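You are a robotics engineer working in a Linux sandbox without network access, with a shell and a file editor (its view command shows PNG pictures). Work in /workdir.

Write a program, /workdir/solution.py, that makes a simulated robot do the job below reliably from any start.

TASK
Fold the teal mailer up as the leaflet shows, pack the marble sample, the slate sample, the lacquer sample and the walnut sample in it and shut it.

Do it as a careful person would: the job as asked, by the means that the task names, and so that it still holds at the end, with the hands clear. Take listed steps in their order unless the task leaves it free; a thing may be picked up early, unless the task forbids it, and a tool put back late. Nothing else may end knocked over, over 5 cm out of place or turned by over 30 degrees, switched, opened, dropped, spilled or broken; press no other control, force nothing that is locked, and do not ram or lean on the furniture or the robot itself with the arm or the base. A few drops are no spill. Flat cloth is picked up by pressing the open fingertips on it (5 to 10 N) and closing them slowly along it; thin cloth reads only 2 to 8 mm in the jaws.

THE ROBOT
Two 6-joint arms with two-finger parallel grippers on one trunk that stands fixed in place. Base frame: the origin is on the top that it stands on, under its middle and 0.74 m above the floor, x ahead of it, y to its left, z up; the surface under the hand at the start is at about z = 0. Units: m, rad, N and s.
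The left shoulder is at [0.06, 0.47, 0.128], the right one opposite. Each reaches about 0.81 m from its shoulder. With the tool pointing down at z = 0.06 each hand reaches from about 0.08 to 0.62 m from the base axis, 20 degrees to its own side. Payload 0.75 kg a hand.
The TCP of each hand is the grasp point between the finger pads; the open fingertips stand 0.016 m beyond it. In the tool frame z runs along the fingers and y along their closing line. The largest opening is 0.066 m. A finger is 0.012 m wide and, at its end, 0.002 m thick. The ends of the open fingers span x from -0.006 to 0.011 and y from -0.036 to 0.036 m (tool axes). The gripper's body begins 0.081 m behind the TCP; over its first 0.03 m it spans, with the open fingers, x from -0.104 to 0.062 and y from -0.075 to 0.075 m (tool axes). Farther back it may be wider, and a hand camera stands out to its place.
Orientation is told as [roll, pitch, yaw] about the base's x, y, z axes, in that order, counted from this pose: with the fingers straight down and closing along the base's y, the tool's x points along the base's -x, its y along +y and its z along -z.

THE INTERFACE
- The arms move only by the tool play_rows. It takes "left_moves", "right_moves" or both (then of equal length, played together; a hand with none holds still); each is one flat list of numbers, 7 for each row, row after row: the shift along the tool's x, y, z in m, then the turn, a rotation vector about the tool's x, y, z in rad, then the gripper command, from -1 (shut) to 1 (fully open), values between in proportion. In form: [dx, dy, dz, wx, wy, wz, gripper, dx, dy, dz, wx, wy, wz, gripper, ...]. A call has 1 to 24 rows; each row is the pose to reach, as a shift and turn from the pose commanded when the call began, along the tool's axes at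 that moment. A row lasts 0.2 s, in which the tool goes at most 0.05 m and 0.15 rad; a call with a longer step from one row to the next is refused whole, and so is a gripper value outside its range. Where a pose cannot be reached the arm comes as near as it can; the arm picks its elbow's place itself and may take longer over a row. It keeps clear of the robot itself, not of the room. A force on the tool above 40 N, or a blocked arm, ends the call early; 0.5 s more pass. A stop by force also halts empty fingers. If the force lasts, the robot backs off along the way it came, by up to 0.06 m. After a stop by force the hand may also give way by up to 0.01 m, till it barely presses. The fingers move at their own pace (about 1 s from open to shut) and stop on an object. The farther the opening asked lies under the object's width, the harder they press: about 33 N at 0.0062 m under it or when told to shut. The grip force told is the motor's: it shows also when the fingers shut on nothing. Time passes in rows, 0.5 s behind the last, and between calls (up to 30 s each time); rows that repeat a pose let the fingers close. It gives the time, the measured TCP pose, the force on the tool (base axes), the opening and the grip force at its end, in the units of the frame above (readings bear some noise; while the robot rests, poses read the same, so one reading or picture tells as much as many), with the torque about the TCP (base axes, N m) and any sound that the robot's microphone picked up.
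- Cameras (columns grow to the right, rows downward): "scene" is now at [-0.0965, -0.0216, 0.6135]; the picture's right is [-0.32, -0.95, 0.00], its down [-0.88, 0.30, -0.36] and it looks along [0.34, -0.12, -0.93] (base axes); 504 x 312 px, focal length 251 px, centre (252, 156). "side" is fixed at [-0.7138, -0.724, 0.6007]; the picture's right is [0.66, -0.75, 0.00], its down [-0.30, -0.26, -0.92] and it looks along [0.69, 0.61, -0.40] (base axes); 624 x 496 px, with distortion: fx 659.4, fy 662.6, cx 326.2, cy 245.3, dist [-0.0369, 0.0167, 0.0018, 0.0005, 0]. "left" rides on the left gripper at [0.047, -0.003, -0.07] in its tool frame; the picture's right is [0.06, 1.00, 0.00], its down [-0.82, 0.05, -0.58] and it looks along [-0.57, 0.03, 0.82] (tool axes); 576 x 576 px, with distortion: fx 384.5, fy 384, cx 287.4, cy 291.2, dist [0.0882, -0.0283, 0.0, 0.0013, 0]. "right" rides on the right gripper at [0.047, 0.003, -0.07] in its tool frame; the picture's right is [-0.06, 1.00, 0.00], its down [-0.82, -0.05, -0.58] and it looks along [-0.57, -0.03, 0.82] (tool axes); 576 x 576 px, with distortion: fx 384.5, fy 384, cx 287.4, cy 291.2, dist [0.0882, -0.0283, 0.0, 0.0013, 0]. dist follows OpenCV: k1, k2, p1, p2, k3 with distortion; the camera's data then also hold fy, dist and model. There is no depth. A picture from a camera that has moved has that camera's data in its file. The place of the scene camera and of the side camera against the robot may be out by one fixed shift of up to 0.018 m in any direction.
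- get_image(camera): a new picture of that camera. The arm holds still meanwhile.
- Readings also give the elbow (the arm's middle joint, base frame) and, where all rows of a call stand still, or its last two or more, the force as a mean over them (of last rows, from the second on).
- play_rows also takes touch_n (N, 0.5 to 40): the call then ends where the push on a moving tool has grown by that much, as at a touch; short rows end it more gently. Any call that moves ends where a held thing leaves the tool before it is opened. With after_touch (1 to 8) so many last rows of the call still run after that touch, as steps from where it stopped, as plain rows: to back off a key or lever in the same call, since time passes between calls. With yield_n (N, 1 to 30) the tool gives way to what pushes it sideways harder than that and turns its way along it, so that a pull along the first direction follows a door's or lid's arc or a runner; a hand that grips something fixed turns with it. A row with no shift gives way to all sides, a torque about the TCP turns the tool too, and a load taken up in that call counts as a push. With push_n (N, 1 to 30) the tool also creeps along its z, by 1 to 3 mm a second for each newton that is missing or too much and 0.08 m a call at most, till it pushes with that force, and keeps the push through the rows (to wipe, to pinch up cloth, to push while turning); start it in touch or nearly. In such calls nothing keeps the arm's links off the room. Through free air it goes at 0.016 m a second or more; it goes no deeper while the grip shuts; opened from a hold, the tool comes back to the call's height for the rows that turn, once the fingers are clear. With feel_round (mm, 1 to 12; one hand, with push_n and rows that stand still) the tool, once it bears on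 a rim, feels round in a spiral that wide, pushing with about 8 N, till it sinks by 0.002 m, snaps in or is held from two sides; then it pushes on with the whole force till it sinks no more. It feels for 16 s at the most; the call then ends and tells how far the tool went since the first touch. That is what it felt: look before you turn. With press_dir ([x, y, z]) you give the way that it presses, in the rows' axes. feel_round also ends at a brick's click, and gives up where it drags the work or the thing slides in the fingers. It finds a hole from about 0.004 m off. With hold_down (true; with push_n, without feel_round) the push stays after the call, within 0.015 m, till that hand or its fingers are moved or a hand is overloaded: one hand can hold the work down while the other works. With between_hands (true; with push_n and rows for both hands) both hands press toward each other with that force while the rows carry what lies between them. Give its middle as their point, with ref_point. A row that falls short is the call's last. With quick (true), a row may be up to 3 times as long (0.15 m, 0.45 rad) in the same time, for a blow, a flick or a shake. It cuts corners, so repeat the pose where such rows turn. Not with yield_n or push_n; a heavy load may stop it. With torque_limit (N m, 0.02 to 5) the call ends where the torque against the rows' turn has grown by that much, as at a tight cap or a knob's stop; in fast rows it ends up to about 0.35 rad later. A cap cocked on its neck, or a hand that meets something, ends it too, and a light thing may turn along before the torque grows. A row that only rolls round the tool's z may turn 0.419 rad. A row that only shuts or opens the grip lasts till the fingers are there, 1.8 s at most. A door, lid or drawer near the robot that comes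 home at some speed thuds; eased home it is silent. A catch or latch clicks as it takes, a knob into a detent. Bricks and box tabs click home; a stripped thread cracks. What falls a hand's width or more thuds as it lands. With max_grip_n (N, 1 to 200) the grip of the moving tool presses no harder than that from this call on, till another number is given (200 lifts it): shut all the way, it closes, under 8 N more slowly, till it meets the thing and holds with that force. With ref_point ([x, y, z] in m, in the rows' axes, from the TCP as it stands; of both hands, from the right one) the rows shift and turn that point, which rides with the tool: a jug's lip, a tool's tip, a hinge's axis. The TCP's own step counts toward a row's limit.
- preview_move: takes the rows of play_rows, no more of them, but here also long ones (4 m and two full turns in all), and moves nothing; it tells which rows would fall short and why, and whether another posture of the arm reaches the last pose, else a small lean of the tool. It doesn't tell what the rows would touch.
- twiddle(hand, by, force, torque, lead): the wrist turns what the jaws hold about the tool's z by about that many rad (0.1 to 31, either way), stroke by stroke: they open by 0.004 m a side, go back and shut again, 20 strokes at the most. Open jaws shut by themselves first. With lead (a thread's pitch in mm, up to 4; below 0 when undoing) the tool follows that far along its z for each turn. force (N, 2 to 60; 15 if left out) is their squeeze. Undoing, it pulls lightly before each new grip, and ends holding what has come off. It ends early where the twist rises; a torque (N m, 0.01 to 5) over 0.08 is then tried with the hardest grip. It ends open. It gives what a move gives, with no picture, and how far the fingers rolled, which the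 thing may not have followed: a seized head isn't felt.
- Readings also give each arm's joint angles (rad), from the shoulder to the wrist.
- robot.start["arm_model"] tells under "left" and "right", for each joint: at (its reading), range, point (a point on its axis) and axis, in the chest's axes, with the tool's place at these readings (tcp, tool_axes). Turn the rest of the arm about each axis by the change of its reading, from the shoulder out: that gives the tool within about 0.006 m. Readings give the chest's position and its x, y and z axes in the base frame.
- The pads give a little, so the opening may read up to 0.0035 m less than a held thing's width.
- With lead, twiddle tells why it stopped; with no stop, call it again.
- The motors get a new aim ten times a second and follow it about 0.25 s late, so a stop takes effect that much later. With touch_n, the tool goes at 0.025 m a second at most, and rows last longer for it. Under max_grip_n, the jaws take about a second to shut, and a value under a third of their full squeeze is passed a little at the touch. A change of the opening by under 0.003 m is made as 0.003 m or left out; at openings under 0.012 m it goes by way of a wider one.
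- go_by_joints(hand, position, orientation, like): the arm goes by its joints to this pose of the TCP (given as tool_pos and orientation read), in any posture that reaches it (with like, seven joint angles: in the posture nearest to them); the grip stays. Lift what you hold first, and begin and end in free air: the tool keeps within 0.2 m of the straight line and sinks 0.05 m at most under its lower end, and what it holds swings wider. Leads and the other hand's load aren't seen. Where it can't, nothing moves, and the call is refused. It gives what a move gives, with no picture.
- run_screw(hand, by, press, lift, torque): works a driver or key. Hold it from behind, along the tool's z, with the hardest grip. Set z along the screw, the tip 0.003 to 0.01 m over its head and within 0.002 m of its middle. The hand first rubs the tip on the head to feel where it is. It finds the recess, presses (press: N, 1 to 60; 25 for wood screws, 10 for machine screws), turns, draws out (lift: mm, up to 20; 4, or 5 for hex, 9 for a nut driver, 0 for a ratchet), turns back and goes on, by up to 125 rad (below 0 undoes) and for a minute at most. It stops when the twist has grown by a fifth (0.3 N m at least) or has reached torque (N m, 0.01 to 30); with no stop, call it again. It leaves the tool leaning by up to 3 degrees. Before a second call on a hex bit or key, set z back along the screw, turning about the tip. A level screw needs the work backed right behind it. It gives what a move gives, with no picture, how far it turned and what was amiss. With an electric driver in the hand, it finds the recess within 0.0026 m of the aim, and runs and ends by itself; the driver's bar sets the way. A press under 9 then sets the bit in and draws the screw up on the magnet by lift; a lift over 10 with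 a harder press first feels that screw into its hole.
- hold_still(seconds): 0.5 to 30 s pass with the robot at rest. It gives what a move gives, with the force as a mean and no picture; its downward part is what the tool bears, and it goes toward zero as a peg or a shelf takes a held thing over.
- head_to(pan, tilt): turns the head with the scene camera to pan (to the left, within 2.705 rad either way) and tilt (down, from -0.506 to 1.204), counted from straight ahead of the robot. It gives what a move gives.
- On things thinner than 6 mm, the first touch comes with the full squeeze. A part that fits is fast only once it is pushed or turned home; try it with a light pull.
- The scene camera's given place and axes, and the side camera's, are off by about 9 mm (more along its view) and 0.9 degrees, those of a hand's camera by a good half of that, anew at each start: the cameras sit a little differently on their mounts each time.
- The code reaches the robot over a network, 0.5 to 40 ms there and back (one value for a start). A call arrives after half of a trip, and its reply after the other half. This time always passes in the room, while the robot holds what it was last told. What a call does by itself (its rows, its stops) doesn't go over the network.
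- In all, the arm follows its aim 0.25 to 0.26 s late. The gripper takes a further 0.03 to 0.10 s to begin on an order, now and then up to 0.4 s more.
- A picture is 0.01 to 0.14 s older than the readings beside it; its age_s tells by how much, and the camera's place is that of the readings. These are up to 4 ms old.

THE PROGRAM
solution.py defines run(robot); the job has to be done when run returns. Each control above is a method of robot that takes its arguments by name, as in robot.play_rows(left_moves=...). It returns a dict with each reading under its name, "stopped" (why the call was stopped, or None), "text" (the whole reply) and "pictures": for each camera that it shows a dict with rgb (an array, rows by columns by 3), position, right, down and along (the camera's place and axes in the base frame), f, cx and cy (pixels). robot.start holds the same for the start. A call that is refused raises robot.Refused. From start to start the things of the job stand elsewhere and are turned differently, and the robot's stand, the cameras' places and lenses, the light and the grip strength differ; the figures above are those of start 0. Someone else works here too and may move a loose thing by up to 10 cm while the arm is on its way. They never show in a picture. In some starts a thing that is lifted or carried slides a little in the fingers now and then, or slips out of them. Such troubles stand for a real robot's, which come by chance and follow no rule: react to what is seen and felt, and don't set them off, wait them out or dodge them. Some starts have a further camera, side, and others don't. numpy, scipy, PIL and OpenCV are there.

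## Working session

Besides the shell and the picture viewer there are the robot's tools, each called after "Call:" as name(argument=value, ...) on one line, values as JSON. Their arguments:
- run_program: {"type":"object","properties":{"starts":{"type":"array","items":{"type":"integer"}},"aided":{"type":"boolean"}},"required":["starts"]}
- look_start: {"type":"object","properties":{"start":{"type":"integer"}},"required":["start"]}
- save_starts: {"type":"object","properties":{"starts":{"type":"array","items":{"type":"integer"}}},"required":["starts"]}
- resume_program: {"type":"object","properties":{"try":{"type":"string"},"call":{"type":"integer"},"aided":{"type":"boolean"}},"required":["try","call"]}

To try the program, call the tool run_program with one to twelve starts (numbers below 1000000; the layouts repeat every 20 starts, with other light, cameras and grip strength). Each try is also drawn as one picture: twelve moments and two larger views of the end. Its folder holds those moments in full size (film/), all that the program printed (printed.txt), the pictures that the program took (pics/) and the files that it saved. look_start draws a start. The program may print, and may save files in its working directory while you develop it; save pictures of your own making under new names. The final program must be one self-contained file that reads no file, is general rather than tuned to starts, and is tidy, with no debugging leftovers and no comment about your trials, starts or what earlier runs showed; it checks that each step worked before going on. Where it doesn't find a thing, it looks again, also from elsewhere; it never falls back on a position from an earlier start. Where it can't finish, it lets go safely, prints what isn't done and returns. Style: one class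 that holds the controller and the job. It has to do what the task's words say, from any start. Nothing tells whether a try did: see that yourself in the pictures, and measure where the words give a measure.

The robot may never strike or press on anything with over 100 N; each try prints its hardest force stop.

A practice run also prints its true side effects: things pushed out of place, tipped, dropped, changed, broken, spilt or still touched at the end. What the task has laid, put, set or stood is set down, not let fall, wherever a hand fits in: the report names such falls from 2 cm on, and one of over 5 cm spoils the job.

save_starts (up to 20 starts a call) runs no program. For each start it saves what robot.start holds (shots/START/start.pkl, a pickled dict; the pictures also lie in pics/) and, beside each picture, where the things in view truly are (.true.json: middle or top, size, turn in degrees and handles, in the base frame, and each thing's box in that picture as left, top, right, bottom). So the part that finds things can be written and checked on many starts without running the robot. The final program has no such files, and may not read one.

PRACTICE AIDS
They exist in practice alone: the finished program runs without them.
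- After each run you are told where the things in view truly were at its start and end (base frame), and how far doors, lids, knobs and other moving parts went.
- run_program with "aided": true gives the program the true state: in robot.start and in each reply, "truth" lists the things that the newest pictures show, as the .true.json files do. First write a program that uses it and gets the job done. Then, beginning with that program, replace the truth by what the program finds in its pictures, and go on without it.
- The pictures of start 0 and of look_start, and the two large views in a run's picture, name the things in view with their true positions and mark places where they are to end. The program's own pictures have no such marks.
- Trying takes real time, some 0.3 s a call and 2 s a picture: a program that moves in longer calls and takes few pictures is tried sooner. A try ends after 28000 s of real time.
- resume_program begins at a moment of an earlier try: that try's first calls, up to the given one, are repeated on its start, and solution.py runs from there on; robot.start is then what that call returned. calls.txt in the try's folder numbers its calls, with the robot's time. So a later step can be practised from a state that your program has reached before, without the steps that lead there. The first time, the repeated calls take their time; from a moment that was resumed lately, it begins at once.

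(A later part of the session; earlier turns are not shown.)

```bash
cd /workdir; cat src/b_arms.py
```

```text
class MailerPacker:
    """Two-arm controller, tracker of the mailer's shape, and the job itself."""

    def __init__(self, robot):
        self.robot, self.last, self.arm = robot, robot.start, {}
        self.chance = np.random.default_rng(0)
        self.state = np.zeros(FOLDS.stop)
        spread = np.r_[[.025] * 12, ([.004] * 3 + [.012] * 3) * 2, [.012] * 3 + [.015] * 3, .1, .1, .5, [.005] * 16]
        self.doubt = np.diag(spread ** 2)
        self.box, self.angle = np.eye(4), dict.fromkeys(HINGES, 0.)
        self.holds, self.agreement, self.locked = dict.fromkeys(HANDS), {}, set()
        self.clicks, self.carrying, self.fetching, self.filled, self.packed, self.mirages = 0, False, None, None, [], []
        chest = array(robot.start['chest position'])
        for h in HANDS:
            model = robot.start['arm_model'][h]
            home = pose(Rotation.from_matrix(array(model['tool_axes']).T).as_matrix(), model['tcp'] + chest)
            self.arm[h] = SimpleNamespace(
                zero=array(model['at'])[JOINTS], range=array(model['range'])[JOINTS], home=home,
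                point=array(model['point'])[JOINTS] + chest, axis=unit(array(model['axis'])[JOINTS]),
                aim=self.reading(h), opening=self.width(h), effort=1., lags=[])
            self.resync(h)
            self.arm[h].seen_at = self.arm[h].q

    # ------------------------------------------------------------------ kinematics

    def chain(self, h, q):
        """Tool pose, and a point and the axis of each joint, at joint angles q."""
        arm, frame, points, axes = self.arm[h], np.eye(4), np.empty((6, 3)), np.empty((6, 3))
        for i in range(6):
            points[i], axes[i] = at(frame, arm.point[i]), frame[:3, :3] @ arm.axis[i]
            frame = frame @ turn(arm.axis[i], q[i] - arm.zero[i], arm.point[i])
        return frame @ arm.home, points, axes

    def forward(self, h, q):
        return self.chain(h, q)[0]

    def jacobian(self, h, q):
        frame, points, axes = self.chain(h, q)
        return frame, twists(points - frame[:3, 3], axes).T

    def solve(self, h, goal, q):
        """Joint angles near q that reach a pose, and by how much they miss it."""
        weight = array([1, 1, 1, .2, .2, .2])
        for _ in range(40):
            frame, jacobian = self.jacobian(h, q)
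            error, jacobian = gap(frame, goal) * weight, jacobian * weight[:, None]
            if norm(error) < 3e-5:
                break
            step = jacobian.T @ np.linalg.solve(jacobian @ jacobian.T + 5e-5 * np.eye(6), error)
            q = np.clip(q + step * .4 / max(abs(step).max(), .4), *self.arm[h].range.T)
        return q, norm(error)

    def posture(self, h, goal):
        """Joint angles for a pose with the wrist not flipped, and by how much they miss it."""
        wrist = at(goal, -.2 * Z) - self.arm[h].point[0]
        waist = np.arctan2(wrist[1], wrist[0]) * self.arm[h].axis[0][2]
        found = [self.solve(h, goal, array([waist, .2, 1.9, 0, 1, roll])) for roll in (0, -2, 2)]
        return min(found, key=lambda one: one[1] * 1e3 + abs(one[0][3]) + (one[0][4] < 0))

    def reading(self, h):
        rotation = Rotation.from_euler('xyz', self.last[f'{h}_orientation']).as_matrix() @ np.diag([-1., 1, -1])
        return pose(rotation, self.last[f'{h}_tool_pos'])

    def motors(self, h):
        return self.solve(h, self.reading(h), array(self.last[f'{h}_joint angles'])[JOINTS])[0]

    def offset(self, h):
        return self.state[OFFSET[h]]

    def where(self, h):
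        """Where the tool truly is: the motors' reading corrected by the estimated joint offsets."""
        return self.forward(h, self.motors(h) + self.offset(h))

    def width(self, h):
        return self.last[f'{h}_grip_width']

    def felt(self, h):
        return norm(self.last[f'{h}_wrist_force'])

    # ------------------------------------------------------------------ motion

    def resync(self, h):
        arm = self.arm[h]
        arm.q, arm.goal, arm.load = self.motors(h), self.where(h), FREE
        arm.slack, arm.trim, arm.drag, arm.lead = np.zeros((4, 6))

    def command(self, h, goal, opening, load):
        """The pose to ask for so that the soft arm stands at the goal while it exerts the load."""
        arm = self.arm[h]
        arm.load = arm.load if load is None else array(load, float)
        arm.opening = arm.opening if opening is None else opening
        arm.effort = arm.effort if arm.load.any() else 1.
        true = self.solve(h, goal, arm.q + self.offset(h))[0]
        q = true - self.offset(h)
        arm.trim = arm.trim * np.exp(-abs(q - arm.q) / .03)
        arm.slack = np.clip(arm.slack + (q - arm.q) / .004, -1, 1)
        arm.q, arm.goal, arm.drag = q, goal, FRICTION * arm.slack
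        arm.drag[1] *= max(.15, norm((at(goal, -.2 * Z) - arm.point[1])[:2]) - .05)
        total, weights = np.zeros(6), np.full(6, .3)
        for near, valid, lag in arm.lags:
            weight = valid * (np.exp(-(q - near) ** 2 @ (1, 6, 3, 3, 2, .3) / .8) + .02)
            total, weights = total + weight * lag, weights + weight
        strain = self.jacobian(h, true)[1][:3].T @ arm.load * arm.effort / STIFFNESS
        arm.lead = arm.drag + total / weights + arm.trim + strain
        return self.forward(h, q + arm.lead)

    def play(self, **paths):
        """Move the hands together along paths of (pose, opening, load); None keeps an opening or a load."""
        for _ in range(6):
            rows, before = [], {h: self.arm[h].aim for h in paths}
            for index in range(max(map(len, paths.values()))):
                aims = {h: self.command(h, *path[min(index, len(path) - 1)]) for h, path in paths.items()}
                steps = array([gap(before[h], aims[h]) for h in paths])
                parts = 1 + int(max(norm(steps[:, :3], axis=1).max() / .048, norm(steps[:, 3:], axis=1).max() / .145))
                rows += [(index, {h: (blend(before[h], aims[h], share), self.arm[h].opening) for h in paths})
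                         for share in np.arange(1, parts + 1) / parts]
                before = aims
            while rows:
                batch = [row for _, row in rows[:24]]
                done = self.send(batch)
                rows = rows[len(batch) if done is None else done:]
                if done is not None:
                    break
            if not rows:
                return
            paths = {h: paths.get(h, [(self.arm[h].goal, None, None)]) for h in HANDS}
            paths = {h: path[min(rows[0][0], len(path) - 1):] for h, path in paths.items()}
        raise RuntimeError('the arm is held up again and again')

    def send(self, rows):
        """Play rows of aims and openings in one call; if it ends early, tells how many rows are done with."""
        moves = {f'{h}_moves': [] for h in rows[0]}
        for row in rows:
            for h, (aim, opening) in row.items():
                step = gap(np.eye(4), inverse(self.arm[h].aim) @ aim)
                moves[f'{h}_moves'] += np.r_[step, np.clip(2 * opening / JAW - 1, -1, 1)].tolist()
        self.note(self.robot.play_rows(**moves), {h: aim for h, (aim, _) in rows[-1].items()})
        if self.last['stopped']:
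            return self.after_stop() - 1
        short = re.search(r'(left|right) hand out of reach.*?row (\d+).*?short by ([\d.]+) m', self.last['text'])
        if not short:
            return None
        for h in rows[0]:
            self.by_joints(h, self.motors(h) + self.offset(h))
        self.require(float(short[3]) <= .008, f'the {short[1]} hand cannot get there')
        return int(short[2])

    def by_joints(self, h, q):
        """Go to these joint angles by a joint move, after which the commanded pose is known for sure."""
        arm = self.arm[h]
        arm.q = q - self.offset(h)
        aim = self.command(h, self.forward(h, q), None, None)
        orientation = Rotation.from_matrix(aim[:3, :3] * (-1, 1, -1)).as_euler('xyz')
        self.note(self.robot.go_by_joints(hand=h, position=aim[:3, 3].tolist(), orientation=orientation.tolist(),
                                    like=np.insert(arm.q + arm.lead, 2, 0).tolist()), {h: aim})
        self.require(not self.last['stopped'], self.last['stopped'])

    def after_stop(self):
        """Get ready to go on after a harmless stop, more gently if it was for force; tells the row it came in."""
        found = re.search(r'row (\d+) \((left|right) hand\): (the force|the held thing)', self.last['text'])
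        self.require(found, self.last['stopped'])
        arm = self.arm[found[2]]
        if found[3] == 'the force':
            self.require(arm.load.any() and arm.effort > .3, f'the {found[2]} hand has run into something')
            arm.effort *= .6
        elif self.carrying:
            self.carrying = False
            raise RuntimeError('the sample has slipped out of the fingers')
        return int(found[1])

    def note(self, reply, aims=None):
        """Take in a reply; a stop makes the measured poses the commanded ones."""
        self.last = reply
        self.clicks += sum(line.count('click') for line in reply['text'].splitlines() if line.startswith('heard'))
        for h, arm in self.arm.items():
            if reply['stopped']:
                arm.aim, arm.q = self.reading(h), self.motors(h)
            elif aims and h in aims:
                arm.aim = aims[h]

    def wait(self, seconds):
        self.note(self.robot.hold_still(seconds=seconds))

    def go(self, h, goal, opening=None, load=None, step=.035, repeat=0, learn=True):
        """Move in a straight line; in free air this also learns how the joints lag here."""
        arm, before = self.arm[h], self.motors(h)
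        way = gap(arm.goal, goal)
        count = max(1, int(np.ceil(max(norm(way[:3]) / step, norm(way[3:]) / min(.11, step * 8)))))
        shares = np.minimum(np.arange(1, count + repeat + 1) / count, 1)
        self.play(**{h: [(blend(arm.goal, goal, share), opening, load) for share in shares]})
        q = self.motors(h)
        lag = arm.q + arm.lead - q - arm.drag
        if learn and not arm.load.any() and abs(lag).max() < .06:
            moved = (abs(q - before) > .004) & ((q - before) * arm.slack > 0)
            arm.lags = arm.lags[-60:] + [(q, moved | (FRICTION == 0), lag)]

    def arrived(self, h):
        return norm(gap(self.where(h), self.arm[h].goal)[:3]) < .0012

    def reach(self, h, goal, **how):
        """Go to a pose in free air and trim away what the joints' friction leaves over."""
        arm = self.arm[h]
        self.go(h, goal, **how)
        for _ in range(3):
            if self.arrived(h):
                break
            error = arm.q - self.motors(h)
            overshot = (error * arm.slack < 0) & (abs(error) > .002) & (FRICTION > 0)
            arm.slack = np.where(overshot, np.sign(error), arm.slack)
            trailing = (error * arm.slack > 0) | (FRICTION == 0)
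            arm.trim = np.where(overshot, 0, arm.trim + .8 * error * trailing)
            self.play(**{h: [(arm.goal, None, None)]})

    def insist(self, h):
        """Push on against a springy thing until the hand is where it should be."""
        arm = self.arm[h]
        for _ in range(3):
            if self.arrived(h):
                break
            arm.trim = arm.trim + .9 * (arm.q - self.motors(h))
            self.play(**{h: [(arm.goal, None, None)]})

    def move_by(self, h, vector, **how):
        """Shift a hand along the mailer's axes and stop pushing."""
        self.go(h, shift(self.box[:3, :3] @ vector) @ self.arm[h].goal, load=FREE, learn=False, **how)

    def draw_back(self, h, distance, **how):
        self.go(h, self.arm[h].goal @ shift(-distance * Z), load=FREE, learn=False, **how)

    def jaws(self, h, opening):
        self.go(h, self.arm[h].goal, opening, repeat=3, learn=False)

    def let_go(self, h, opening=.04, back=.06):
        self.draw_back(h, 0)
        self.jaws(h, opening)
        self.draw_back(h, back)

    def lean_on(self, h, force):
        """Press down where the hand stands, as hard as asked but short of the robot's force stop."""
        arm, load = self.arm[h], min(force, 6)
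        arm.q, arm.goal, arm.trim = self.motors(h), self.where(h), np.zeros(6)
        arm.slack = -np.tanh(self.jacobian(h, arm.q + self.offset(h))[1][2] / .02)
        while True:
            self.play(**{h: [(arm.goal, None, -load * Z)]})
            if load >= force or self.felt(h) > 29:
                return
            load = min(force, load + 6, load + (33 - self.felt(h)) / 1.3)

    def bear(self, h, goal, force):
        """Come down on a surface and press on it; tells how much higher than thought it is."""
        self.reach(h, shift(.012 * Z) @ goal)
        self.go(h, shift(-.001 * Z) @ goal, load=-6 * Z, step=.005)
        height = self.where(h)[2, 3] - goal[2, 3]
        self.lean_on(h, force)
        return height

    # ------------------------------------------------------------------ routes through free air

    def body(self, h, q, opening):
        """Centres and radii of balls that cover the hand and the forearm."""
        (frame, joints, _), balls = self.chain(h, q), hand_balls(opening)
        forearm = np.linspace(at(frame, -.2 * Z), joints[2], 8)
        return np.r_[at(frame, balls[:, :3]), forearm], np.r_[balls[:, 3], [.04] * 8]

    def clearance(self, h, table=0.):
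        """A function that tells how much room an arm has from the mailer, the room, the robot and its limits."""
        frames, other = array(list(unfold(self.box, self.angle).values())), self.arm[OTHER[h]]
        others, sizes = self.body(OTHER[h], other.q + self.offset(OTHER[h]), other.opening)
        foot = self.arm[h].point[0]

        def room(q, opening):
            points, radii = self.body(h, q, opening)
            x, y, z = points.T
            local = in_panel_frames(frames, points)
            mailer = np.hypot(beside_panels(local).clip(0), local[..., 2] - CARD / 2).min(0)
            clutter = z - table - .06 * (abs(y - .2) > .32)
            mast = to_segment(points, 0 * Z, array([-.1, 0, .6])) - .05
            leaflet = np.max([.39 + .35 * z - x, z - .27, abs(y - .13) - .33], 0)
            from_foot = np.hypot(x - foot[0], y - foot[1])
            own_base = np.maximum(from_foot - .07, z - .16) + (np.arange(len(z)) >= len(z) - 6)
            other_arm = (norm(points[:, None] - others, axis=2) - sizes).min(1) - .01
            nearest = np.min([mailer, clutter, mast, leaflet, own_base, other_arm], 0) - radii
            limits = .2 * min(2.75 - q[2], q[2] - .2, q[4] - .1, 2.2 - q[4], 3.05 - abs(q[5]))
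            return min(nearest.min(), limits, from_foot[-8] - .12)
        return room

    def travel(self, h, goal, opening=0.):
        """Go to a pose by a joint-space route that keeps clear of everything."""
        arm, room, width = self.arm[h], self.clearance(h), max(opening, self.arm[h].opening)
        start = (arm.q if abs(arm.q - self.motors(h)).max() < .2 else self.motors(h)) + self.offset(h)
        end, miss = self.posture(h, goal)
        self.require(miss < .01, f'the {h} hand cannot reach that far')
        low, high = arm.range.T
        first, last = room(start, width), room(end, width)

        def route(vias):
            knots = [start, *np.clip(vias, low + .1, high - .1), end]
            return np.concatenate([np.linspace(a, b, 2 + int(max(abs(b - a) * PACE)))[1:]
                                   for a, b in zip(knots, knots[1:])])

        def crowding(vias):
            path = route(vias)
            gained = np.arange(len(path)) * .008
            wanted = np.minimum(first + gained + .008, last + gained[::-1]).clip(max=.03)
            return ((wanted - [room(q, width) for q in path]).clip(0) ** 2).sum() * 1e4, .01 * len(path)

        best = np.linspace(start, end, 4)[1:3]
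        least = crowding(best)
        for _ in range(300):
            if least[0] < .15:
                break
            spread = array([.25, .25, .25, .4, .3, .6]) * self.chance.random()
            stray = self.chance.normal(0, spread, (self.chance.integers(1, 3), 6))
            if sum(cost := crowding(best + stray)) < sum(least):
                best, least = best + stray, cost
        self.routed(h, least, first, last)  # dev
        # With the wrist nearly straight a pose leaves the joints open, so up to there they are named.
        path, arm.load = route(best), FREE
        straight = np.nonzero(np.r_[start[4], path[:-1, 4]] < .2)[0]
        if straight.size:
            for q in path[straight[-1] % 3:straight[-1] + 1:3]:
                self.by_joints(h, q)
            path = path[straight[-1]:]
        self.play(**{h: [(self.forward(h, q), opening, FREE) for q in path]})
```

```bash
cd /workdir; cat src/e_a_samples.py src/e_run.py src/dev.py
```

```text
    # ------------------------------------------------------------------ samples

    def stands_out(self, view, poses, margin):
        """How well a block at each pose (x, y, yaw) differs from what is round it, and its tone against that."""
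        camera = self.camera_pose(view, self.state)
        middle, way = poses[:, :1] + 1j * poses[:, 1:2], np.exp(1j * poses[:, 2:])

        def tones(spots, height):
            flat = middle + spots * way
            points = np.dstack([flat.real, flat.imag, .005 + height + 0 * flat.real])
            return sample(view.tones, project(view, camera, points)[0])

        far = (((complex(*camera[:2, 3]) - middle) / way - BLOCK_RIM) / BLOCK_SIDES).real < 0
        inside = np.hstack([tones(.55 * BLOCK_RIM, BLOCK[2]), tones(BLOCK_RIM - margin * BLOCK_SIDES, BLOCK[2] * far)])
        outside = tones(BLOCK_RIM + margin * BLOCK_SIDES, BLOCK[2] * far)
        tone = np.median(inside[:, :16], axis=1, keepdims=True)
        contrast = np.median(outside, axis=1, keepdims=True) - tone
        telling = contrast / (inside.var(1, keepdims=True) + outside.var(1, keepdims=True) + .004)

        def unlike(points):
            return (dot(points - tone, telling) / (dot(contrast, telling) + .2)).clip(0, 1).mean(1)

        plain = (contrast[:, 0, :2].max(1) / .3).clip(0, 1)
        on_wood = ((outside[..., 1] > .3).mean(1) / .6).clip(0, 1)
        return (unlike(outside) - unlike(inside)) * plain * on_wood * (tone[:, 0, 2] > -.2), -contrast[:, 0]

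    def blocks(self, camera, middle, reach, least=.62):
        """The sample-sized blocks that a camera shows within some reach of a place, the plainest first."""
        view, found = self.snap(camera), []
        red, green, blue = np.moveaxis(np.log(view.rgb + 20), 2, 0)
        view.tones = np.dstack([green, 2 * (red - blue), 2 * (red - green)])
        steps = np.arange(-reach, reach + .001, .006)
        poses = np.stack(np.meshgrid(middle[0] + steps, middle[1] + steps, rad([0, 30, 60])), -1).reshape(-1, 3)
        rough = np.concatenate([self.stands_out(view, part, .009)[0] for part in np.array_split(poses, 9)])
        while len(found) < 8 and rough.max() > .3:
            best = poses[[rough.argmax()]] + np.outer(rad([0, 90]), Z)
            rough[norm(poses[:, :2] - best[0, :2], axis=1) < .035] = 0
            for share in (1, .5, .2):
                tried = np.resize(best, (400, 3)) + self.chance.uniform(-1, 1, (400, 3)) * (.008, .008, .4) * share
                best = tried[np.argsort(-self.stands_out(view, tried, .003)[0])[:10]]
            (x, y, yaw), ((score,), (tone,)) = best[0], self.stands_out(view, best[:1], .007)
            found.append(SimpleNamespace(middle=array([x, y, 0]), yaw=deg(yaw), score=score, tone=tone))
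        self.sighted(view, found)  # dev
        return sorted((block for block in found if block.score > least), key=lambda block: -block.score)

    def find_samples(self):
        """The samples that are still to be packed, by name; the hand looks too if the head does not see them all."""
        names, found = [name for name in SAMPLES if name not in self.packed], []
        for spot in (None, (.1, -.25, 0), (.3, -.15, 0), (.12, -.05, 0)):
            if spot and len(found) < len(names):
                self.travel('right', self.viewpoint(array(spot), .3, (0, 20, -90)), JAW)
            if len(found) < len(names):
                for block in self.blocks('right', spot, .15) if spot else self.blocks('scene', (.18, -.1), .33):
                    known = [one.middle for one in found] + (self.mirages if block.score < .75 else [])
                    if all(norm(block.middle - other) > .03 for other in known):
                        found.append(block)
        misfit = [[norm(block.tone - SAMPLES[name]) ** 2 - 3 * block.score for block in found] for name in names]
        return {names[row]: found[column] for row, column in zip(*linear_sum_assignment(misfit))}

    def choose_grasp(self, block, others):
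        """The quarter turn and tilt at which the right hand has most room round a sample."""
        room = self.clearance('right', -1)

        def merit(quarter, tilt):
            goal = attitude(block.middle + .01 * Z, tilt, block.yaw + 90 * quarter, 90)
            q, miss = self.posture('right', goal)
            tips = at(goal, TIP + np.outer((1, -1), Y) * JAW / 2)
            crowding = max([0] + [.036 - norm(tips - other.middle - .01 * Z, axis=1).min() for other in others])
            return min(room(q, JAW), .03) - miss - 2 * crowding - .012 * (quarter % 2) - abs(tilt - 5) / 5000

        return max(product(range(4), (0, 12, -12, 22, 32)), key=lambda one: merit(*one))

    def pick(self, block, others):
        """Take a sample by two opposite sides; tells the hand's tilt against it."""
        quarter, tilt = self.choose_grasp(block, others)
        heading = block.yaw + 90 * quarter
        if block.score < .75:
            self.mirages.append(block.middle)

        def grasp():
            turned = (block.yaw + 90 * quarter - heading + 45) % 90 - 45
            return attitude(block.middle + (.003 + abs(tilt) / 10000) * Z, tilt, heading + turned, 90)

        self.travel('right', grasp() @ shift(-.09 * Z), JAW)
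        for behind in (.09, .04):
            self.reach('right', grasp() @ shift(-behind * Z))
            seen = self.blocks('right', block.middle, .02, .4)
            self.require(seen, 'the sample is not where it was seen')
            block = seen[0]
        self.reach('right', grasp() @ shift(-.03 * Z))
        self.go('right', grasp(), step=.008, learn=False)
        height = self.where('right')[2, 3] - grasp()[2, 3]
        self.require(height < .011, 'the fingers have come down on something')
        self.go('right', shift((max(height, 0) + .002) * Z) @ grasp(), learn=False)
        self.jaws('right', 0)
        self.dwelt('right', 'took q%d t%d h%.1f' % (quarter, tilt, height * 1000))  # dev
        self.require(.034 < self.width('right') < .053, 'the sample is not in the jaws')
        self.carrying = True
        self.go('right', shift(.07 * Z) @ self.arm['right'].goal, step=.02, learn=False)
        return tilt

    def put(self, tilt, back, left):
        """Set the sample down in a corner of the mailer; by the lid the hand has to lean."""
        width, lean, above = self.width('right'), 24 * back, mm(-20 * back, 0, 90)
        half = (BLOCK[0] + BLOCK[1] - width) / 2
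        point = array([.055 - half if back else half - .043, .035 if left else -.036, .008 + .004 * left])
        point[2] += half * np.sin(rad(abs(lean - tilt)))
        goal = self.approach('right', lambda: turn(X, rad(9 * left), point) @ attitude(point, lean, 0, 90), 0, above)
        self.reach('right', shift(.7 * self.box[:3, :3] @ above) @ goal)
        self.go('right', goal, step=.012, learn=False)
        self.dwelt('right', 'put')  # dev
        self.carrying = False
        self.jaws('right', width + .009)
        self.move_by('right', above, step=.02)

    def contents(self):
        """Park the right hand and tell which spots over the mailer's floor show something else than teal."""
        self.park('right')
        view = self.snap('scene')
        self.absorb([view], .003)
        pixels = project(view, self.camera_pose(view, self.state), at(self.box, FLOOR_SPOTS))[0]
        return tealness(sample(view.rgb, pixels)) < .2

    def make_room(self):
        self.hold_for('left', place(.24, .07, 0))
        self.let_go('right')
        self.park('left')
        for name in ('front wall', 'back wall'):
            self.lock(name, 90)
        self.filled = self.contents()

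    def pack(self, name):
        def arrived():
            filled = self.contents()
            self.counted(filled)  # dev
            if filled.sum() > self.filled.sum() + .4 * BLOCK[0] * BLOCK[1] / .004 ** 2:
                self.filled = filled
                self.packed.append(name)
            return name in self.packed

        if self.fetching == name and arrived():
            return
        self.fetching, lying = name, self.find_samples()
        self.require(name in lying, f'the {name} sample is not to be seen')
        tilt = self.pick(lying.pop(name), lying.values())
        corners = [(back, left) for back in (True, False) for left in (True, False)]

        def taken(corner):
            middle = mm(33 if corner[0] else -20, 35 if corner[1] else -35, 0)
            return self.filled[(abs(FLOOR_SPOTS - middle) < .02)[:, :2].all(1)].mean().round(1).clip(.2)

        self.put(tilt, *min(corners, key=taken))
        self.require(arrived(), f'the {name} sample is not in the mailer')

    # ------------------------------------------------------------------ the job

    def withdraw(self):
        """Set down or let go of whatever the hands have, and draw them back from it."""
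        for h in HANDS:
            self.resync(h)
        if self.carrying:
            self.carrying = False
            here = self.where('right')
            self.go('right', shift((.012 - at(here, TIP)[2]) * Z) @ here, step=.01, learn=False)
        for h in sorted(HANDS, key=lambda hand: self.holds[hand] is not None):
            self.holds[h] = None
            if at(self.where(h), TIP)[2] < .19 or norm(gap(self.where(h), self.box)[:2]) < .15:
                self.let_go(h, min(JAW, self.width(h) + .02), .06)

    def regroup(self, hinges):
        """After a mishap, get clear and see afresh how the flaps that were worked on stand."""
        self.withdraw()
        for name in set(hinges) - self.locked:
            self.expect(name, (self.angle[name] + 45) / 2, 30)
        self.look(*HANDS, drift=.008)
        for h in HANDS:
            self.park(h)
        self.look()

    def attempt(self, words, step, arguments=(), hinges=()):
        for count in range(4):
            try:
                if count:
                    self.regroup(hinges)
                step(*arguments)
                return True
            except Exception as trouble:
                print(f'Trying to {words}: {trouble}.')
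                self.troubled(trouble)  # dev
        return False

    def finish(self):
        self.withdraw()
        for h in HANDS:
            self.park(h)

    def steps(self):
        """What is to be done: its words, the method, its arguments, and the hinges that it moves."""
        yield 'find the mailer', self.find_mailer
        for h in HANDS:
            yield f'calibrate the {h} arm', self.calibrate, [h]
        yield 'raise the back wall', self.raise_back_wall, [], ['back wall', 'right back ear']
        yield 'raise the front wall', self.raise_front_wall, [], ['front wall']
        for h in ('right', 'left'):
            yield f'fold in the {h} ears', self.fold_ears, [h], [f'{h} back ear', f'{h} front ear']
            yield f'fold the {h} wall', self.fold_side, [h], [f'{h} outer wall', f'{h} wall top', f'{h} inner wall']
        yield 'bring the mailer to the samples', self.make_room
        for name in SAMPLES:
            yield f'pack the {name} sample', self.pack, [name]
        for h in HANDS:
            yield f'fold in the {h} lid wing', self.fold_wing, [h], [f'{h} lid wing']
        yield 'crease the tuck flap', self.crease_tuck, [], ['tuck flap']
        yield 'shut the lid', self.shut_lid, [], ['lid', 'tuck flap']

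    def do_job(self):
        waiting = list(self.steps())
        while waiting and self.attempt(*waiting[0]):
            waiting.pop(0)
        self.attempt('take the hands away', self.finish)
        undone = '; '.join(step[0] for step in waiting)
        print(f'Not done: {undone}.' if undone else 'The mailer is packed and shut.')


import builtins, pickle, os, sys, time, traceback
np.set_printoptions(precision=1, suppress=True, linewidth=200)
_log = open('log.txt', 'w'); _looks = open('looks.pkl', 'wb')
def print(*a): builtins.print(*a, file=_log, flush=True)
def short(n): return ''.join(w[:2] if w in ('wall', 'wing') else w[0] for w in n.split())
def true_box(T, ang):
    m = T['teal mailer']; F = unfold(np.eye(4), ang); P = [((0, 0), m['centre'])]
    for n, p in PANELS.items():
        t = T.get('teal mailer ' + n)
        if t and 'ear' not in n and 'wing' not in n and (p.parent == 'floor' or p.parent in ang and abs(ang[p.parent]) < 1 and abs(ang.get(PANELS[p.parent].parent, 0)) < 1 and abs(ang.get('back wall', 9)) < 1): P.append((at(F[n], p.hinge)[:2], t['pivot']))
    a = array([complex(*p[0]) for p in P]); b = array([complex(*p[1][:2]) for p in P])
    r = ((b - b.mean()) * np.conj(a - a.mean())).sum() + .001 * np.exp(1j * rad(m['yaw'] + 90)); r /= abs(r); o = b.mean() - r * a.mean()
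    return place(o.real, o.imag, deg(np.angle(r)))
EXTRA = dict(locked=set(), fetching=None, filled=None, mirages=[])
class Dev(MailerPacker):
    VERBOSE = False
    def __init__(s, robot, resume=None):
        s.n = 0; s.T = {}; s.shots = []; s.fresh = {}; s.shown = {}
        if resume: s.__dict__.update(EXTRA); s.__dict__.update(pickle.load(open('/workdir/runs/%s/state_%s.pkl' % resume, 'rb'))); s.robot = robot; [setattr(a, 'effort', 1.) for a in s.arm.values() if not hasattr(a, 'effort')]
        else: MailerPacker.__init__(s, robot)
    def troubled(s, e):
        if type(e) is not RuntimeError: print('CRASH', traceback.format_exc())
    def note(s, reply, aims=None):
        s.n += 1; MailerPacker.note(s, reply, aims)
        if 'out of reach' in reply['text']: print('  RAW', reply['text'][reply['text'].index('out of reach'):][:400].replace('\n', ' / '))
        for l in reply['text'].split('\n'):
            if re.search('^heard|stopped|short by', l): print('  !!', s.n, s.who(), l.replace('; the commanded pose is now the measured one', '').replace('out of reach, approached as far as the arm can', 'short')[:150])
    def picture(s, c):
        reply = s.robot.get_image(camera=c); s.n += 1; p = reply['pictures'][c]
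        s.fresh.update({t['name']: t for t in reply.get('truth', [])})
        s.shots.append((s.n, c, {k: v for k, v in p.items() if k != 'rgb'}, {k: v for k, v in s.last.items() if k not in ('pictures', 'truth', 'text', 'arm_model')}))
        return p
    def who(s):
        f = sys._getframe(1); names = []
        while f:
            n = f.f_code.co_name
            if n not in ('who', 'note', 'send', 'play', 'look', 'absorb', 'fitted', 'go', 'dwelt', 'routed', 'run', 'attempt', 'do_job', 'go_on', '<lambda>', 'travel') and f.f_globals is globals(): names.append(n)
            f = f.f_back
        return '<'.join(names[:2])
    def routed(s, h, least, first, last):
        if least[0] > .5 or s.VERBOSE: print('  route', s.who(), h, 'cost %.1f ends %.0f %.0f' % (least[0], first * 1000, last * 1000))
    def hand(s, h):
        T = s.where(h); e = gap(s.arm[h].goal, T)
        return '%s tip %s err %s F %.0f w %.1f' % (h[0], at(inverse(s.box), at(T, TIP)) * 1000, s.box[:3, :3].T @ e[:3] * 1000, norm(s.last[h + '_wrist_force']), s.width(h) * 1000)
    def truth(s):
        T, s.fresh = s.fresh, {}; s.T.update(T)
        ang = {n[12:]: t['now'] for n, t in T.items() if 'now' in t and n.startswith('teal mailer')}
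        return T, ang, true_box(T, ang) if 'teal mailer' in T else None
    def dwelt(s, h, tag):
        if not s.VERBOSE: return print('  at', s.n, tag, s.hand(h))
        for c in ('scene', h): s.picture(c)
        s.shots = []; T, ang, B = s.truth(); ch = {short(n): a for n, a in ang.items() if abs(a - s.shown.get(n, 0)) > 2}; s.shown.update(ang)
        print('  at', s.n, tag, s.hand(h), ch, 'box', B is not None and gap(s.box, B)[[0, 1, 5]] * (1000, 1000, 57.3))
    def absorb(s, views, drift):
        prior = dict(state=s.state.copy(), doubt=s.doubt.copy(), angle=dict(s.angle), box=s.box, seen={h: s.arm[h].seen_at for h in HANDS}, drift=drift); t0 = time.process_time()
        MailerPacker.absorb(s, views, drift)
        T, ang, B = s.truth()
        pickle.dump(dict(prior=prior, shots=s.shots[-len(views):], truth=(ang, B), who=s.who(), post=s.state.copy(), n=s.n), _looks); _looks.flush(); s.shots = []
        e = gap(B, s.box)[[0, 1, 5]] * (1000, 1000, 57.3) if B is not None else '?'
        ch = ' '.join('%s %.0f(%+.0f)' % (short(n), a, s.angle[n] - a) for n, a in ang.items() if abs(a - s.shown.get(n, 0)) > 3 or abs(s.angle[n] - a) > 5)
        s.shown.update({n: a for n, a in ang.items() if abs(a - s.shown.get(n, 0)) > 3}); tilt = T.get('teal mailer', {}).get('tilt')
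        print('L', s.n, s.who(), (s.state[PLACE] * (1000, 1000, 57.3)).round().astype(int), 'e', e, ' '.join('%s%.0f' % (c[0], 100 * a) for c, a in s.agreement.items()), ch, 'TILT %s' % tilt if tilt else '')
    def fitted(s, views, best): pass
    def sighted(s, view, found):
        T, s.fresh = s.fresh, {}; s.T.update(T); s.shots = []; out = ''
        S = {n: t for n, t in s.T.items() if n.endswith('sample')}
        for b in sorted(found, key=lambda b: -b.score)[:5]:
            n = min(S, key=lambda n: norm(b.middle[:2] - S[n]['centre'][:2])) if S else None; e = (b.middle[:2] - S[n]['centre'][:2]) * 1000 if S else array([99, 99])
            out += ' %s%.0f (%.0f %.0f y%.0f)' % (n[0], b.score * 100, *e, (b.yaw - S[n]['yaw'] + 90) % 180 - 90) if norm(e) < 30 else ' ?%.0f' % (b.score * 100)
        print('B', s.n, view.camera, out)
    def counted(s, filled):
        print('  filled %.2f' % (filled.sum() / 125), ' '.join('%s%s t%s' % (n[0], (at(inverse(s.box), t['centre']) * 1000).round(), t['tilt']) for n, t in s.T.items() if n.endswith('sample') and norm(at(inverse(s.box), t['centre'])) < .11))
    def bear(s, h, goal, force):
        z = MailerPacker.bear(s, h, goal, force); print('  bear', s.who(), 'z %.1f' % (z * 1000), s.hand(h)); return z
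    def mark(s, name):
        s.wait(.5)
        d = {k: v for k, v in s.__dict__.items() if k not in ('robot', 'steps', 'finish')}; d['last'] = {k: v for k, v in s.last.items() if k != 'pictures'}
        pickle.dump(d, open('state_%s.pkl' % name, 'wb')); print('MARK', name, 'call', s.n, 't', s.last['time_s'])
    def attempt(s, words, step, *rest):
        ok = MailerPacker.attempt(s, words, step, *rest); s.mark(re.sub(r'\W+', '_', words)); return ok
    def go_on(s, first='', last=None):
        steps = list(s.steps()); i = [first in w[0] for w in steps].index(True); j = [last in w[0] for w in steps].index(True) + 1 if last else 99
        s.steps = lambda: steps[i:j]
        if last: s.finish = lambda: 0
        try: s.do_job()
        except Exception: print('CRASH', traceback.format_exc())
```

```bash
cd /workdir; cat src/a2_tables.py src/c_eyes.py
```

```text
# Back wall angle -> angle of the gripped ear, slant of the fingers in the ear's plane.
EAR_RISING = [(0, 52, 15), (15, 46, 20), (30, 34, 26), (45, 16, 33), (60, 0, 37), (75, -12, 40), (90, -20, 42)]
EAR_FOLDING = [(50, 3, 35), (90, -20, 42), (141, -26, 46), (158, -41, 42)]

# Flap angle -> spot that is pushed (u, v in the flat blank) and the hand's tilt, heading and roll.
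PUSHES = {
    'front wall': [(100, -113, -72, 45, -6, 180), (146, -113, -72, 32, -6, 180), (160, -113, -72, 28, -6, 180)],
    'right back ear': [(19, 79.5, -145, 34, 76, 144), (65, 79.5, -138, 34, 56, 150), (148, 79.5, -138, 31, 50, 115)],
    'right front ear': [(-16, -79.5, -145, 30, 49, -128), (65, -79.5, -135, 30, 63, -106),
                        (140, -79.5, -135, 35, 98, -85)],
    'left back ear': [(-16, 79.5, 145, 53, -92, -23), (65, 79.5, 138, 47, -90, -1), (148, 79.5, 138, 48, -75, -4)],
    'left front ear': [(-16, -79.5, 145, 20, -72, 102), (65, -79.5, 135, 21, -90, 91), (140, -79.5, 135, 38, -92, 90)],
    'left lid wing': [(0, 190, 133, 70, -96, 86), (70, 190, 130, 71, -95, 86), (145, 190, 128, 70, -90, 86)],
    'right lid wing': [(0, 190, -133, 72, 98, 96), (70, 190, -130, 72, 96, 93), (145, 190, -128, 73, 89, 92)]}

ROLLING_PLACE = {'left': place(.25, .09, -10), 'right': place(.27, .19, 0)}

# Angles of outer wall, wall top and inner wall; the finger's reach along the inner wall; the hand's tilt and
# forward lean; its opening; its push inward and downward.
SIDE_RISING = [(0, 0, 36, 46, 44, 0, 0, 0, 0), (0, 6, 42, 46, 45, 0, 0, 1, 0), (20, 11, 50, 44, 45, 0, 0, 1.5, 0),
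               (50, 12, 52, 42, 45, 0, 0, 2, 1), (70, 12, 52, 42, 45, 0, 0, 2, 1)]
SIDE_CORNER = [(22, 0, 26, 2, 48, 0, 10, 0, 0), (45, 2, 26, 2, 52, 0, 22, 1, 0), (70, 4, 28, 1.5, 55, 0, 24, 2, 0),
               (90, 10, 30, 1, 55, 0, 24, 4, 2), (90, 45, 35, 2, 55, 0, 24, 8, 9), (90, 70, 35, 4, 55, 0, 24, 6, 16),
               (90, 90, 35, 7, 55, 0, 29, 6, 20), (90, 90, 35, 13, 55, 0, 37, 6, 20)]
SIDE_PINCH = [SIDE_CORNER[-1], (90, 89, 37, 12, 40, 9, 66, 5, 5), (90, 88, 42, 20, 16, 20, 66, 4, 3),
              (90, 88, 50, 42, 4, 26, 66, 3, 1), (90, 90, 68, 35, 0, 26, 66, 1, 0)]
SIDE_UPRIGHT = (90, 90, 90, 32, 0, 26, 66, 0, 0)
SIDE_LATCHED = {'outer wall': 90, 'wall top': 82, 'inner wall': 98, 'back ear': 90, 'front ear': 90}

# Angles of lid and tuck flap; the hand's tilt; the finger's reach along the flap; its push backward and downward.
LID_CLOSING = [(0, 112, 0, 42, 0, 5), (25, 113, 0, 42, 1, 4), (46, 115, 13, 40, 2, 4), (56, 116, 20, 39, 3, 4),
               (61, 116, 23, 38, 3, 4), (67, 112, 26, 37, 2, 4)]

BLOCK = mm(40, 50, 16)
BLOCK_SIDES = np.repeat([1, 1j, -1, -1j], 4)
BLOCK_RIM = array([complex(*BLOCK[:2] / 2 * (spot.real, spot.imag))
                   for spot in BLOCK_SIDES * (1 + 1j * np.tile([-.75, -.25, .25, .75], 4))])
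FLOOR_SPOTS = np.mgrid[-34:56:4, -80:81:4, 19:20].reshape(3, -1).T / 1000

# Each sample's brightness, red over blue and red over green, against the wood round it.
SAMPLES = {'marble': (.25, -.52, -.19), 'slate': (-.2, -.6, -.22), 'lacquer': (-.6, -.45, -.12),
           'walnut': (-.5, .18, .22)}

    # ------------------------------------------------------------------ seeing

    def picture(self, camera):
        return self.robot.get_image(camera=camera)['pictures'][camera]

    def snap(self, camera):
        """Take a picture, undistort it and find its teal edges."""
        shot = self.picture(camera)
        f, centre = shot['f'], array([shot['cx'], shot['cy']])
        lens = array([[f, 0, centre[0]], [0, shot.get('fy', f), centre[1]], [0, 0, 1]])
        ideal = array([[f, 0, centre[0]], [0, f, centre[1]], [0, 0, 1]])
        rgb = cv2.undistort(np.float32(shot['rgb']), lens, array(shot.get('dist', [0.] * 5)), None, ideal)
        axes = Rotation.from_matrix(np.c_[shot['right'], shot['down'], shot['along']]).as_matrix()
        view = SimpleNamespace(camera=camera, f=f, centre=centre, mount=pose(axes, shot['position']), q=None,
                               rgb=cv2.GaussianBlur(rgb, (0, 0), .5 if camera == 'scene' else 1.))
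        if camera in HANDS:
            view.q, view.mount = self.motors(camera), inverse(self.reading(camera)) @ view.mount
        view.clear = self.clear_of_robot(view)
        pixels, outward = teal_edges(view.rgb)
        keep = sample(view.clear, pixels) > .5
        view.edges = cKDTree(np.r_[np.c_[pixels, 25 * outward][keep], [[1e4, 0, 25, 0]]])
        view.teal = np.where(tealness(view.rgb) > .3, 1, -1. * (view.rgb.max(2) > 100)).astype(np.float32)
        return view

    def camera_pose(self, view, state):
        error = state[MOUNT[view.camera]]
        mount = view.mount @ pose(spin(error[3:]), error[:3])
        return mount if view.q is None else self.forward(view.camera, view.q + state[OFFSET[view.camera]]) @ mount

    def clear_of_robot(self, view):
        """Mask of the pixels that neither a hand nor a forearm covers."""
        clear, camera = np.float32(view.rgb.max(2) > 0), self.camera_pose(view, self.state)
        clear = cv2.erode(clear, np.ones((7, 7)), borderValue=0)
        for h in HANDS:
            if h == view.camera:
                for side in (1, -1):
                    corners = [(x, side * (self.width(h) * 500 + y), z) for x, y, z in
                               ((-4, -1, 18), (12, -1, 18), (-26, 26, -46), (30, 26, -46), (30, 0, -46))]
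                    pixels = project(view, camera, at(self.where(h), mm(*corners)))[0].clip(-3000, 3000)
                    cv2.fillConvexPoly(clear, cv2.convexHull(np.int32(np.r_[pixels, pixels + (side * 200, 600)])), 0)
                continue
            centres, radii = self.body(h, self.motors(h) + self.offset(h), self.width(h))
            for pixel, depth, radius in zip(*project(view, camera, centres), radii):
                if depth > radius:
                    cv2.circle(clear, np.int32(pixel).tolist(), int(.85 * view.f * radius / depth), 0, -1)
        return clear

    @staticmethod
    def shape(state):
        """The mailer's pose and hinge angles in a state."""
        x, y, yaw = state[PLACE]
        return place(x, y, deg(yaw)), dict(zip(HINGES, deg(state[FOLDS])))

    @staticmethod
    def rim_in(view, camera, frames, chosen):
        """Where rim points show: their place, the way across the edge, and the width of cut card seen there."""
        panel = frames[RIM.panel[chosen]]
        point = (panel[:, :3, :3] @ RIM.point[chosen, :, None])[..., 0] + panel[:, :3, 3]
        outward = (panel[:, :3, :3] @ RIM.outward[chosen, :, None])[..., 0]
        ray = unit(point - camera[:3, 3])
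        face = -panel[:, :3, 2] * np.sign(dot(ray, panel[:, :3, 2]))[:, None]
        across = unit(np.cross(ray, np.cross(face, outward)) + 1e-9)
        point = point + CARD / 2 * np.where(RIM.cut[chosen, None], face, across)
        pixels, depth = project(view, camera, point)
        return point, across, pixels, depth, -dot(ray, outward) * RIM.cut[chosen] * CARD * view.f / depth

    def visible(self, view, camera, frames):
        """The rim points at which this view should show a teal edge."""
        point, across, pixels, depth, cut_width = self.rim_in(view, camera, frames, slice(None))
        shown = np.nonzero((sample(view.clear, pixels) > .5) & (depth > .03))[0]
        point, depth, own, eye = point[shown], depth[shown], RIM.panel[shown], camera[:3, 3]
        hidden = first_hit(frames, eye, point, own) < 1 - .002 / depth
        behind = first_hit(frames, eye, point + across[shown] * (.003 + 2 * depth / view.f)[:, None], own)
        return shown[~hidden & ((behind == np.inf) | (cut_width[shown] > .7) & (behind > 1 + .004 / depth))]

    def compare(self, view, state, frames, chosen):
        """Distances of rim points from the nearest like edges, and how the state would change them, in metres."""
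        camera = self.camera_pose(view, state)
        point, across, pixels, depth, _ = self.rim_in(view, camera, frames, chosen)
        step = project(view, camera, point + 1e-4 * across)[0] - pixels
        sideways = np.cross(across, point - camera[:3, 3])
        along = unit(project(view, camera, point + 1e-4 * unit(sideways))[0] - pixels)
        normal = unit(step - along * dot(step, along)[:, None])
        scale = 1e-4 / dot(step, normal)
        nearest = view.edges.data[view.edges.query(np.c_[pixels, 25 * normal])[1]]
        error = dot(nearest[:, :2] - pixels, normal) * scale
        apart = np.maximum(abs(error), (norm(nearest[:, :2] - pixels, axis=1) - 2) * scale)
        apart[dot(nearest[:, 2:], normal) < 21] = 1
        effect, change = np.c_[across, np.cross(point, across)], np.zeros((len(point), len(state)))
        change[:, PLACE] = np.c_[across[:, :2], effect @ twists(frames[:1, :3, 3], [Z])[0]]
        hinges = array([(at(frame, panel.hinge), frame[:3, :3] @ panel.axis)
                        for frame, panel in zip(frames, PANELS.values())])[1:]
        change[:, FOLDS] = effect @ twists(hinges[:, 0], hinges[:, 1]).T * RIM.moved_by[chosen]
        axes = camera[:3, :3].T
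        change[:, MOUNT[view.camera]] = -np.c_[across @ axes.T, effect @ twists(camera[:3, 3], axes).T]
        if view.q is not None:
            change[:, OFFSET[view.camera]] = -effect @ twists(*self.chain(view.camera, view.q)[1:]).T
        return SimpleNamespace(error=error, apart=apart, change=change, noise=np.hypot(.0005, .45 * scale),
                               known=abs(sample(view.teal, pixels + 4 * normal)))

    def fit(self, views, state, reach):
        """Fit the model to the views from a first guess, matching edges ever more strictly."""
        certainty = np.linalg.inv(self.doubt)
        for round_, share in enumerate(reach * array([1, .8, .55, .35, .2, .1, .05, .02, 0, 0])):
            frames = array(list(unfold(*self.shape(state)).values()))
            if round_ % 4 == 0:
                chosen = [self.visible(view, self.camera_pose(view, state), frames) for view in views]
            information, pull, score, agreement = certainty.copy(), certainty @ (self.state - state), 0, {}
            for view, points in zip(views, chosen):
                seen, trust = self.compare(view, state, frames, points), .12 if view.q is None else .3
                variance = seen.noise ** 2 + share ** 2 * dot(seen.change @ self.doubt, seen.change)
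                weight = trust / variance * np.exp(-seen.apart ** 2 / (8 * variance))
                # Each picture may also be a little off as a whole.
                wobble = seen.change[:, MOUNT[view.camera]] * ([.0005] * 3 + [.002] * 3)
                spare = np.linalg.solve(np.eye(6) + wobble.T * weight @ wobble, wobble.T * weight)
                weighed = seen.change.T * weight - seen.change.T * weight @ wobble @ spare
                information += weighed @ seen.change
                pull += weighed @ seen.error
                matched = np.exp(-(seen.apart / (2 * seen.noise)) ** 2)
                score += trust * (matched - .3 * np.maximum(seen.known, matched)).sum() * 2
                agreement[view.camera] = (matched.sum() + 1) / (np.maximum(seen.known, matched).sum() + 2)
            state = state + np.linalg.solve(information, pull)
        score -= (state - self.state) @ certainty @ (state - self.state) / 2
        return SimpleNamespace(state=state, information=information, score=score, agreement=agreement)

    def search(self, view, spread):
        """Find the mailer, in its present shape, as the pose that best covers the teal in the scene picture."""
        camera, frames = self.camera_pose(view, self.state), array(list(unfold(self.box, self.angle).values()))
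        point, across = self.rim_in(view, camera, frames, slice(None))[:2]
        outline = first_hit(frames, camera[:3, 3], point + .008 * across, RIM.panel) == np.inf
        inside = at(inverse(self.box), point - .008 * across)[::4]
        outside = at(inverse(self.box), point + .008 * across)[outline][::2]
        teal, best = cv2.GaussianBlur(view.teal, (0, 0), 2), self.state[None, PLACE]

        def cover(poses, points):
            flat = (points[:, 0] + 1j * points[:, 1]) * np.exp(1j * poses[:, 2:]) + poses[:, :1] + 1j * poses[:, 1:2]
            placed = np.dstack([flat.real, flat.imag, np.broadcast_to(points[:, 2], flat.shape)])
            return sample(teal, project(view, camera, placed)[0]).mean(1)

        for share in (1, .3, .15, .07, .03):
            poses = np.r_[best, np.resize(best, (3000, 3)) + self.chance.uniform(-1, 1, (3000, 3)) * spread * share]
            best = poses[np.argsort(.6 * cover(poses, outside) - cover(poses, inside))[:20]]
        return best[0]

    def suppose(self, index, value, spread):
        self.state[index] = value
        self.doubt[index, :] = self.doubt[:, index] = 0
        self.doubt[index, index] = spread ** 2

    def expect(self, name, angle, spread):
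        """Tell the tracker roughly where a flap that has been worked on now stands."""
        self.suppose(FOLDS.start + HINGES.index(name), rad(angle), rad(spread))
        self.angle[name] = angle

    def lock(self, name, angle):
        """Tell the tracker that a flap can move no more."""
        self.expect(name, angle, 1)
        self.locked.add(name)

    def expect_box(self, box, spread):
        for index, value in enumerate(gap(np.eye(4), box)[[0, 1, 5]]):
            self.suppose(PLACE.start + index, value, spread * (1, 1, 7)[index])
        self.box = box

    def look(self, *hands, drift=.003):
        """Update the mailer's pose and shape, and the arms' calibration, from the scene and these hands' cameras."""
        self.absorb([self.snap(camera) for camera in ('scene', *hands)], drift)

    def absorb(self, views, drift):
        growth = np.zeros(len(self.state))
        growth[PLACE] = (drift * array([1, 1, 7])) ** 2
        growth[FOLDS] = [(drift * (12 if abs(self.angle[name]) > 4 else 3)) ** 2 * (name not in self.locked)
                         for name in HINGES]
        for view in views:
            if view.q is not None:
                arm = self.arm[view.camera]
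                growth[OFFSET[view.camera]] = (abs(view.q - arm.seen_at) + .05) * mm(1, 1, 1.5, 3, 3, 3) ** 2
                arm.seen_at = view.q
        self.doubt += np.diag(growth)
        fits = [self.fit(views, self.state, 1)]
        loose = np.diag(self.doubt)[FOLDS].max() > rad(6) ** 2
        if loose or min(fits[0].agreement.values()) < .55:
            guesses = self.chance.multivariate_normal(self.state, self.doubt, 10)
            fits += [self.fit(views, guess, .6) for guess in guesses]
        best = max(fits, key=lambda one: one.score)
        if best.agreement.get('scene', 1) < .45:
            kept = self.state.copy(), self.doubt.copy()
            x, y, yaw = self.search(views[0], (.15, .15, .8))
            self.expect_box(place(x, y, deg(yaw)), .008)
            moved = self.fit(views, self.state, 1)
            best = moved if moved.score > best.score + 3 else best
            self.state, self.doubt = kept
        self.fitted(views, best)  # dev
        self.state, self.doubt, self.agreement = best.state, np.linalg.inv(best.information), best.agreement
        self.doubt = (self.doubt + self.doubt.T) / 2
        self.box, self.angle = self.shape(self.state)
        for h in HANDS:
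            self.arm[h].goal = self.forward(h, self.arm[h].q + self.offset(h))
```

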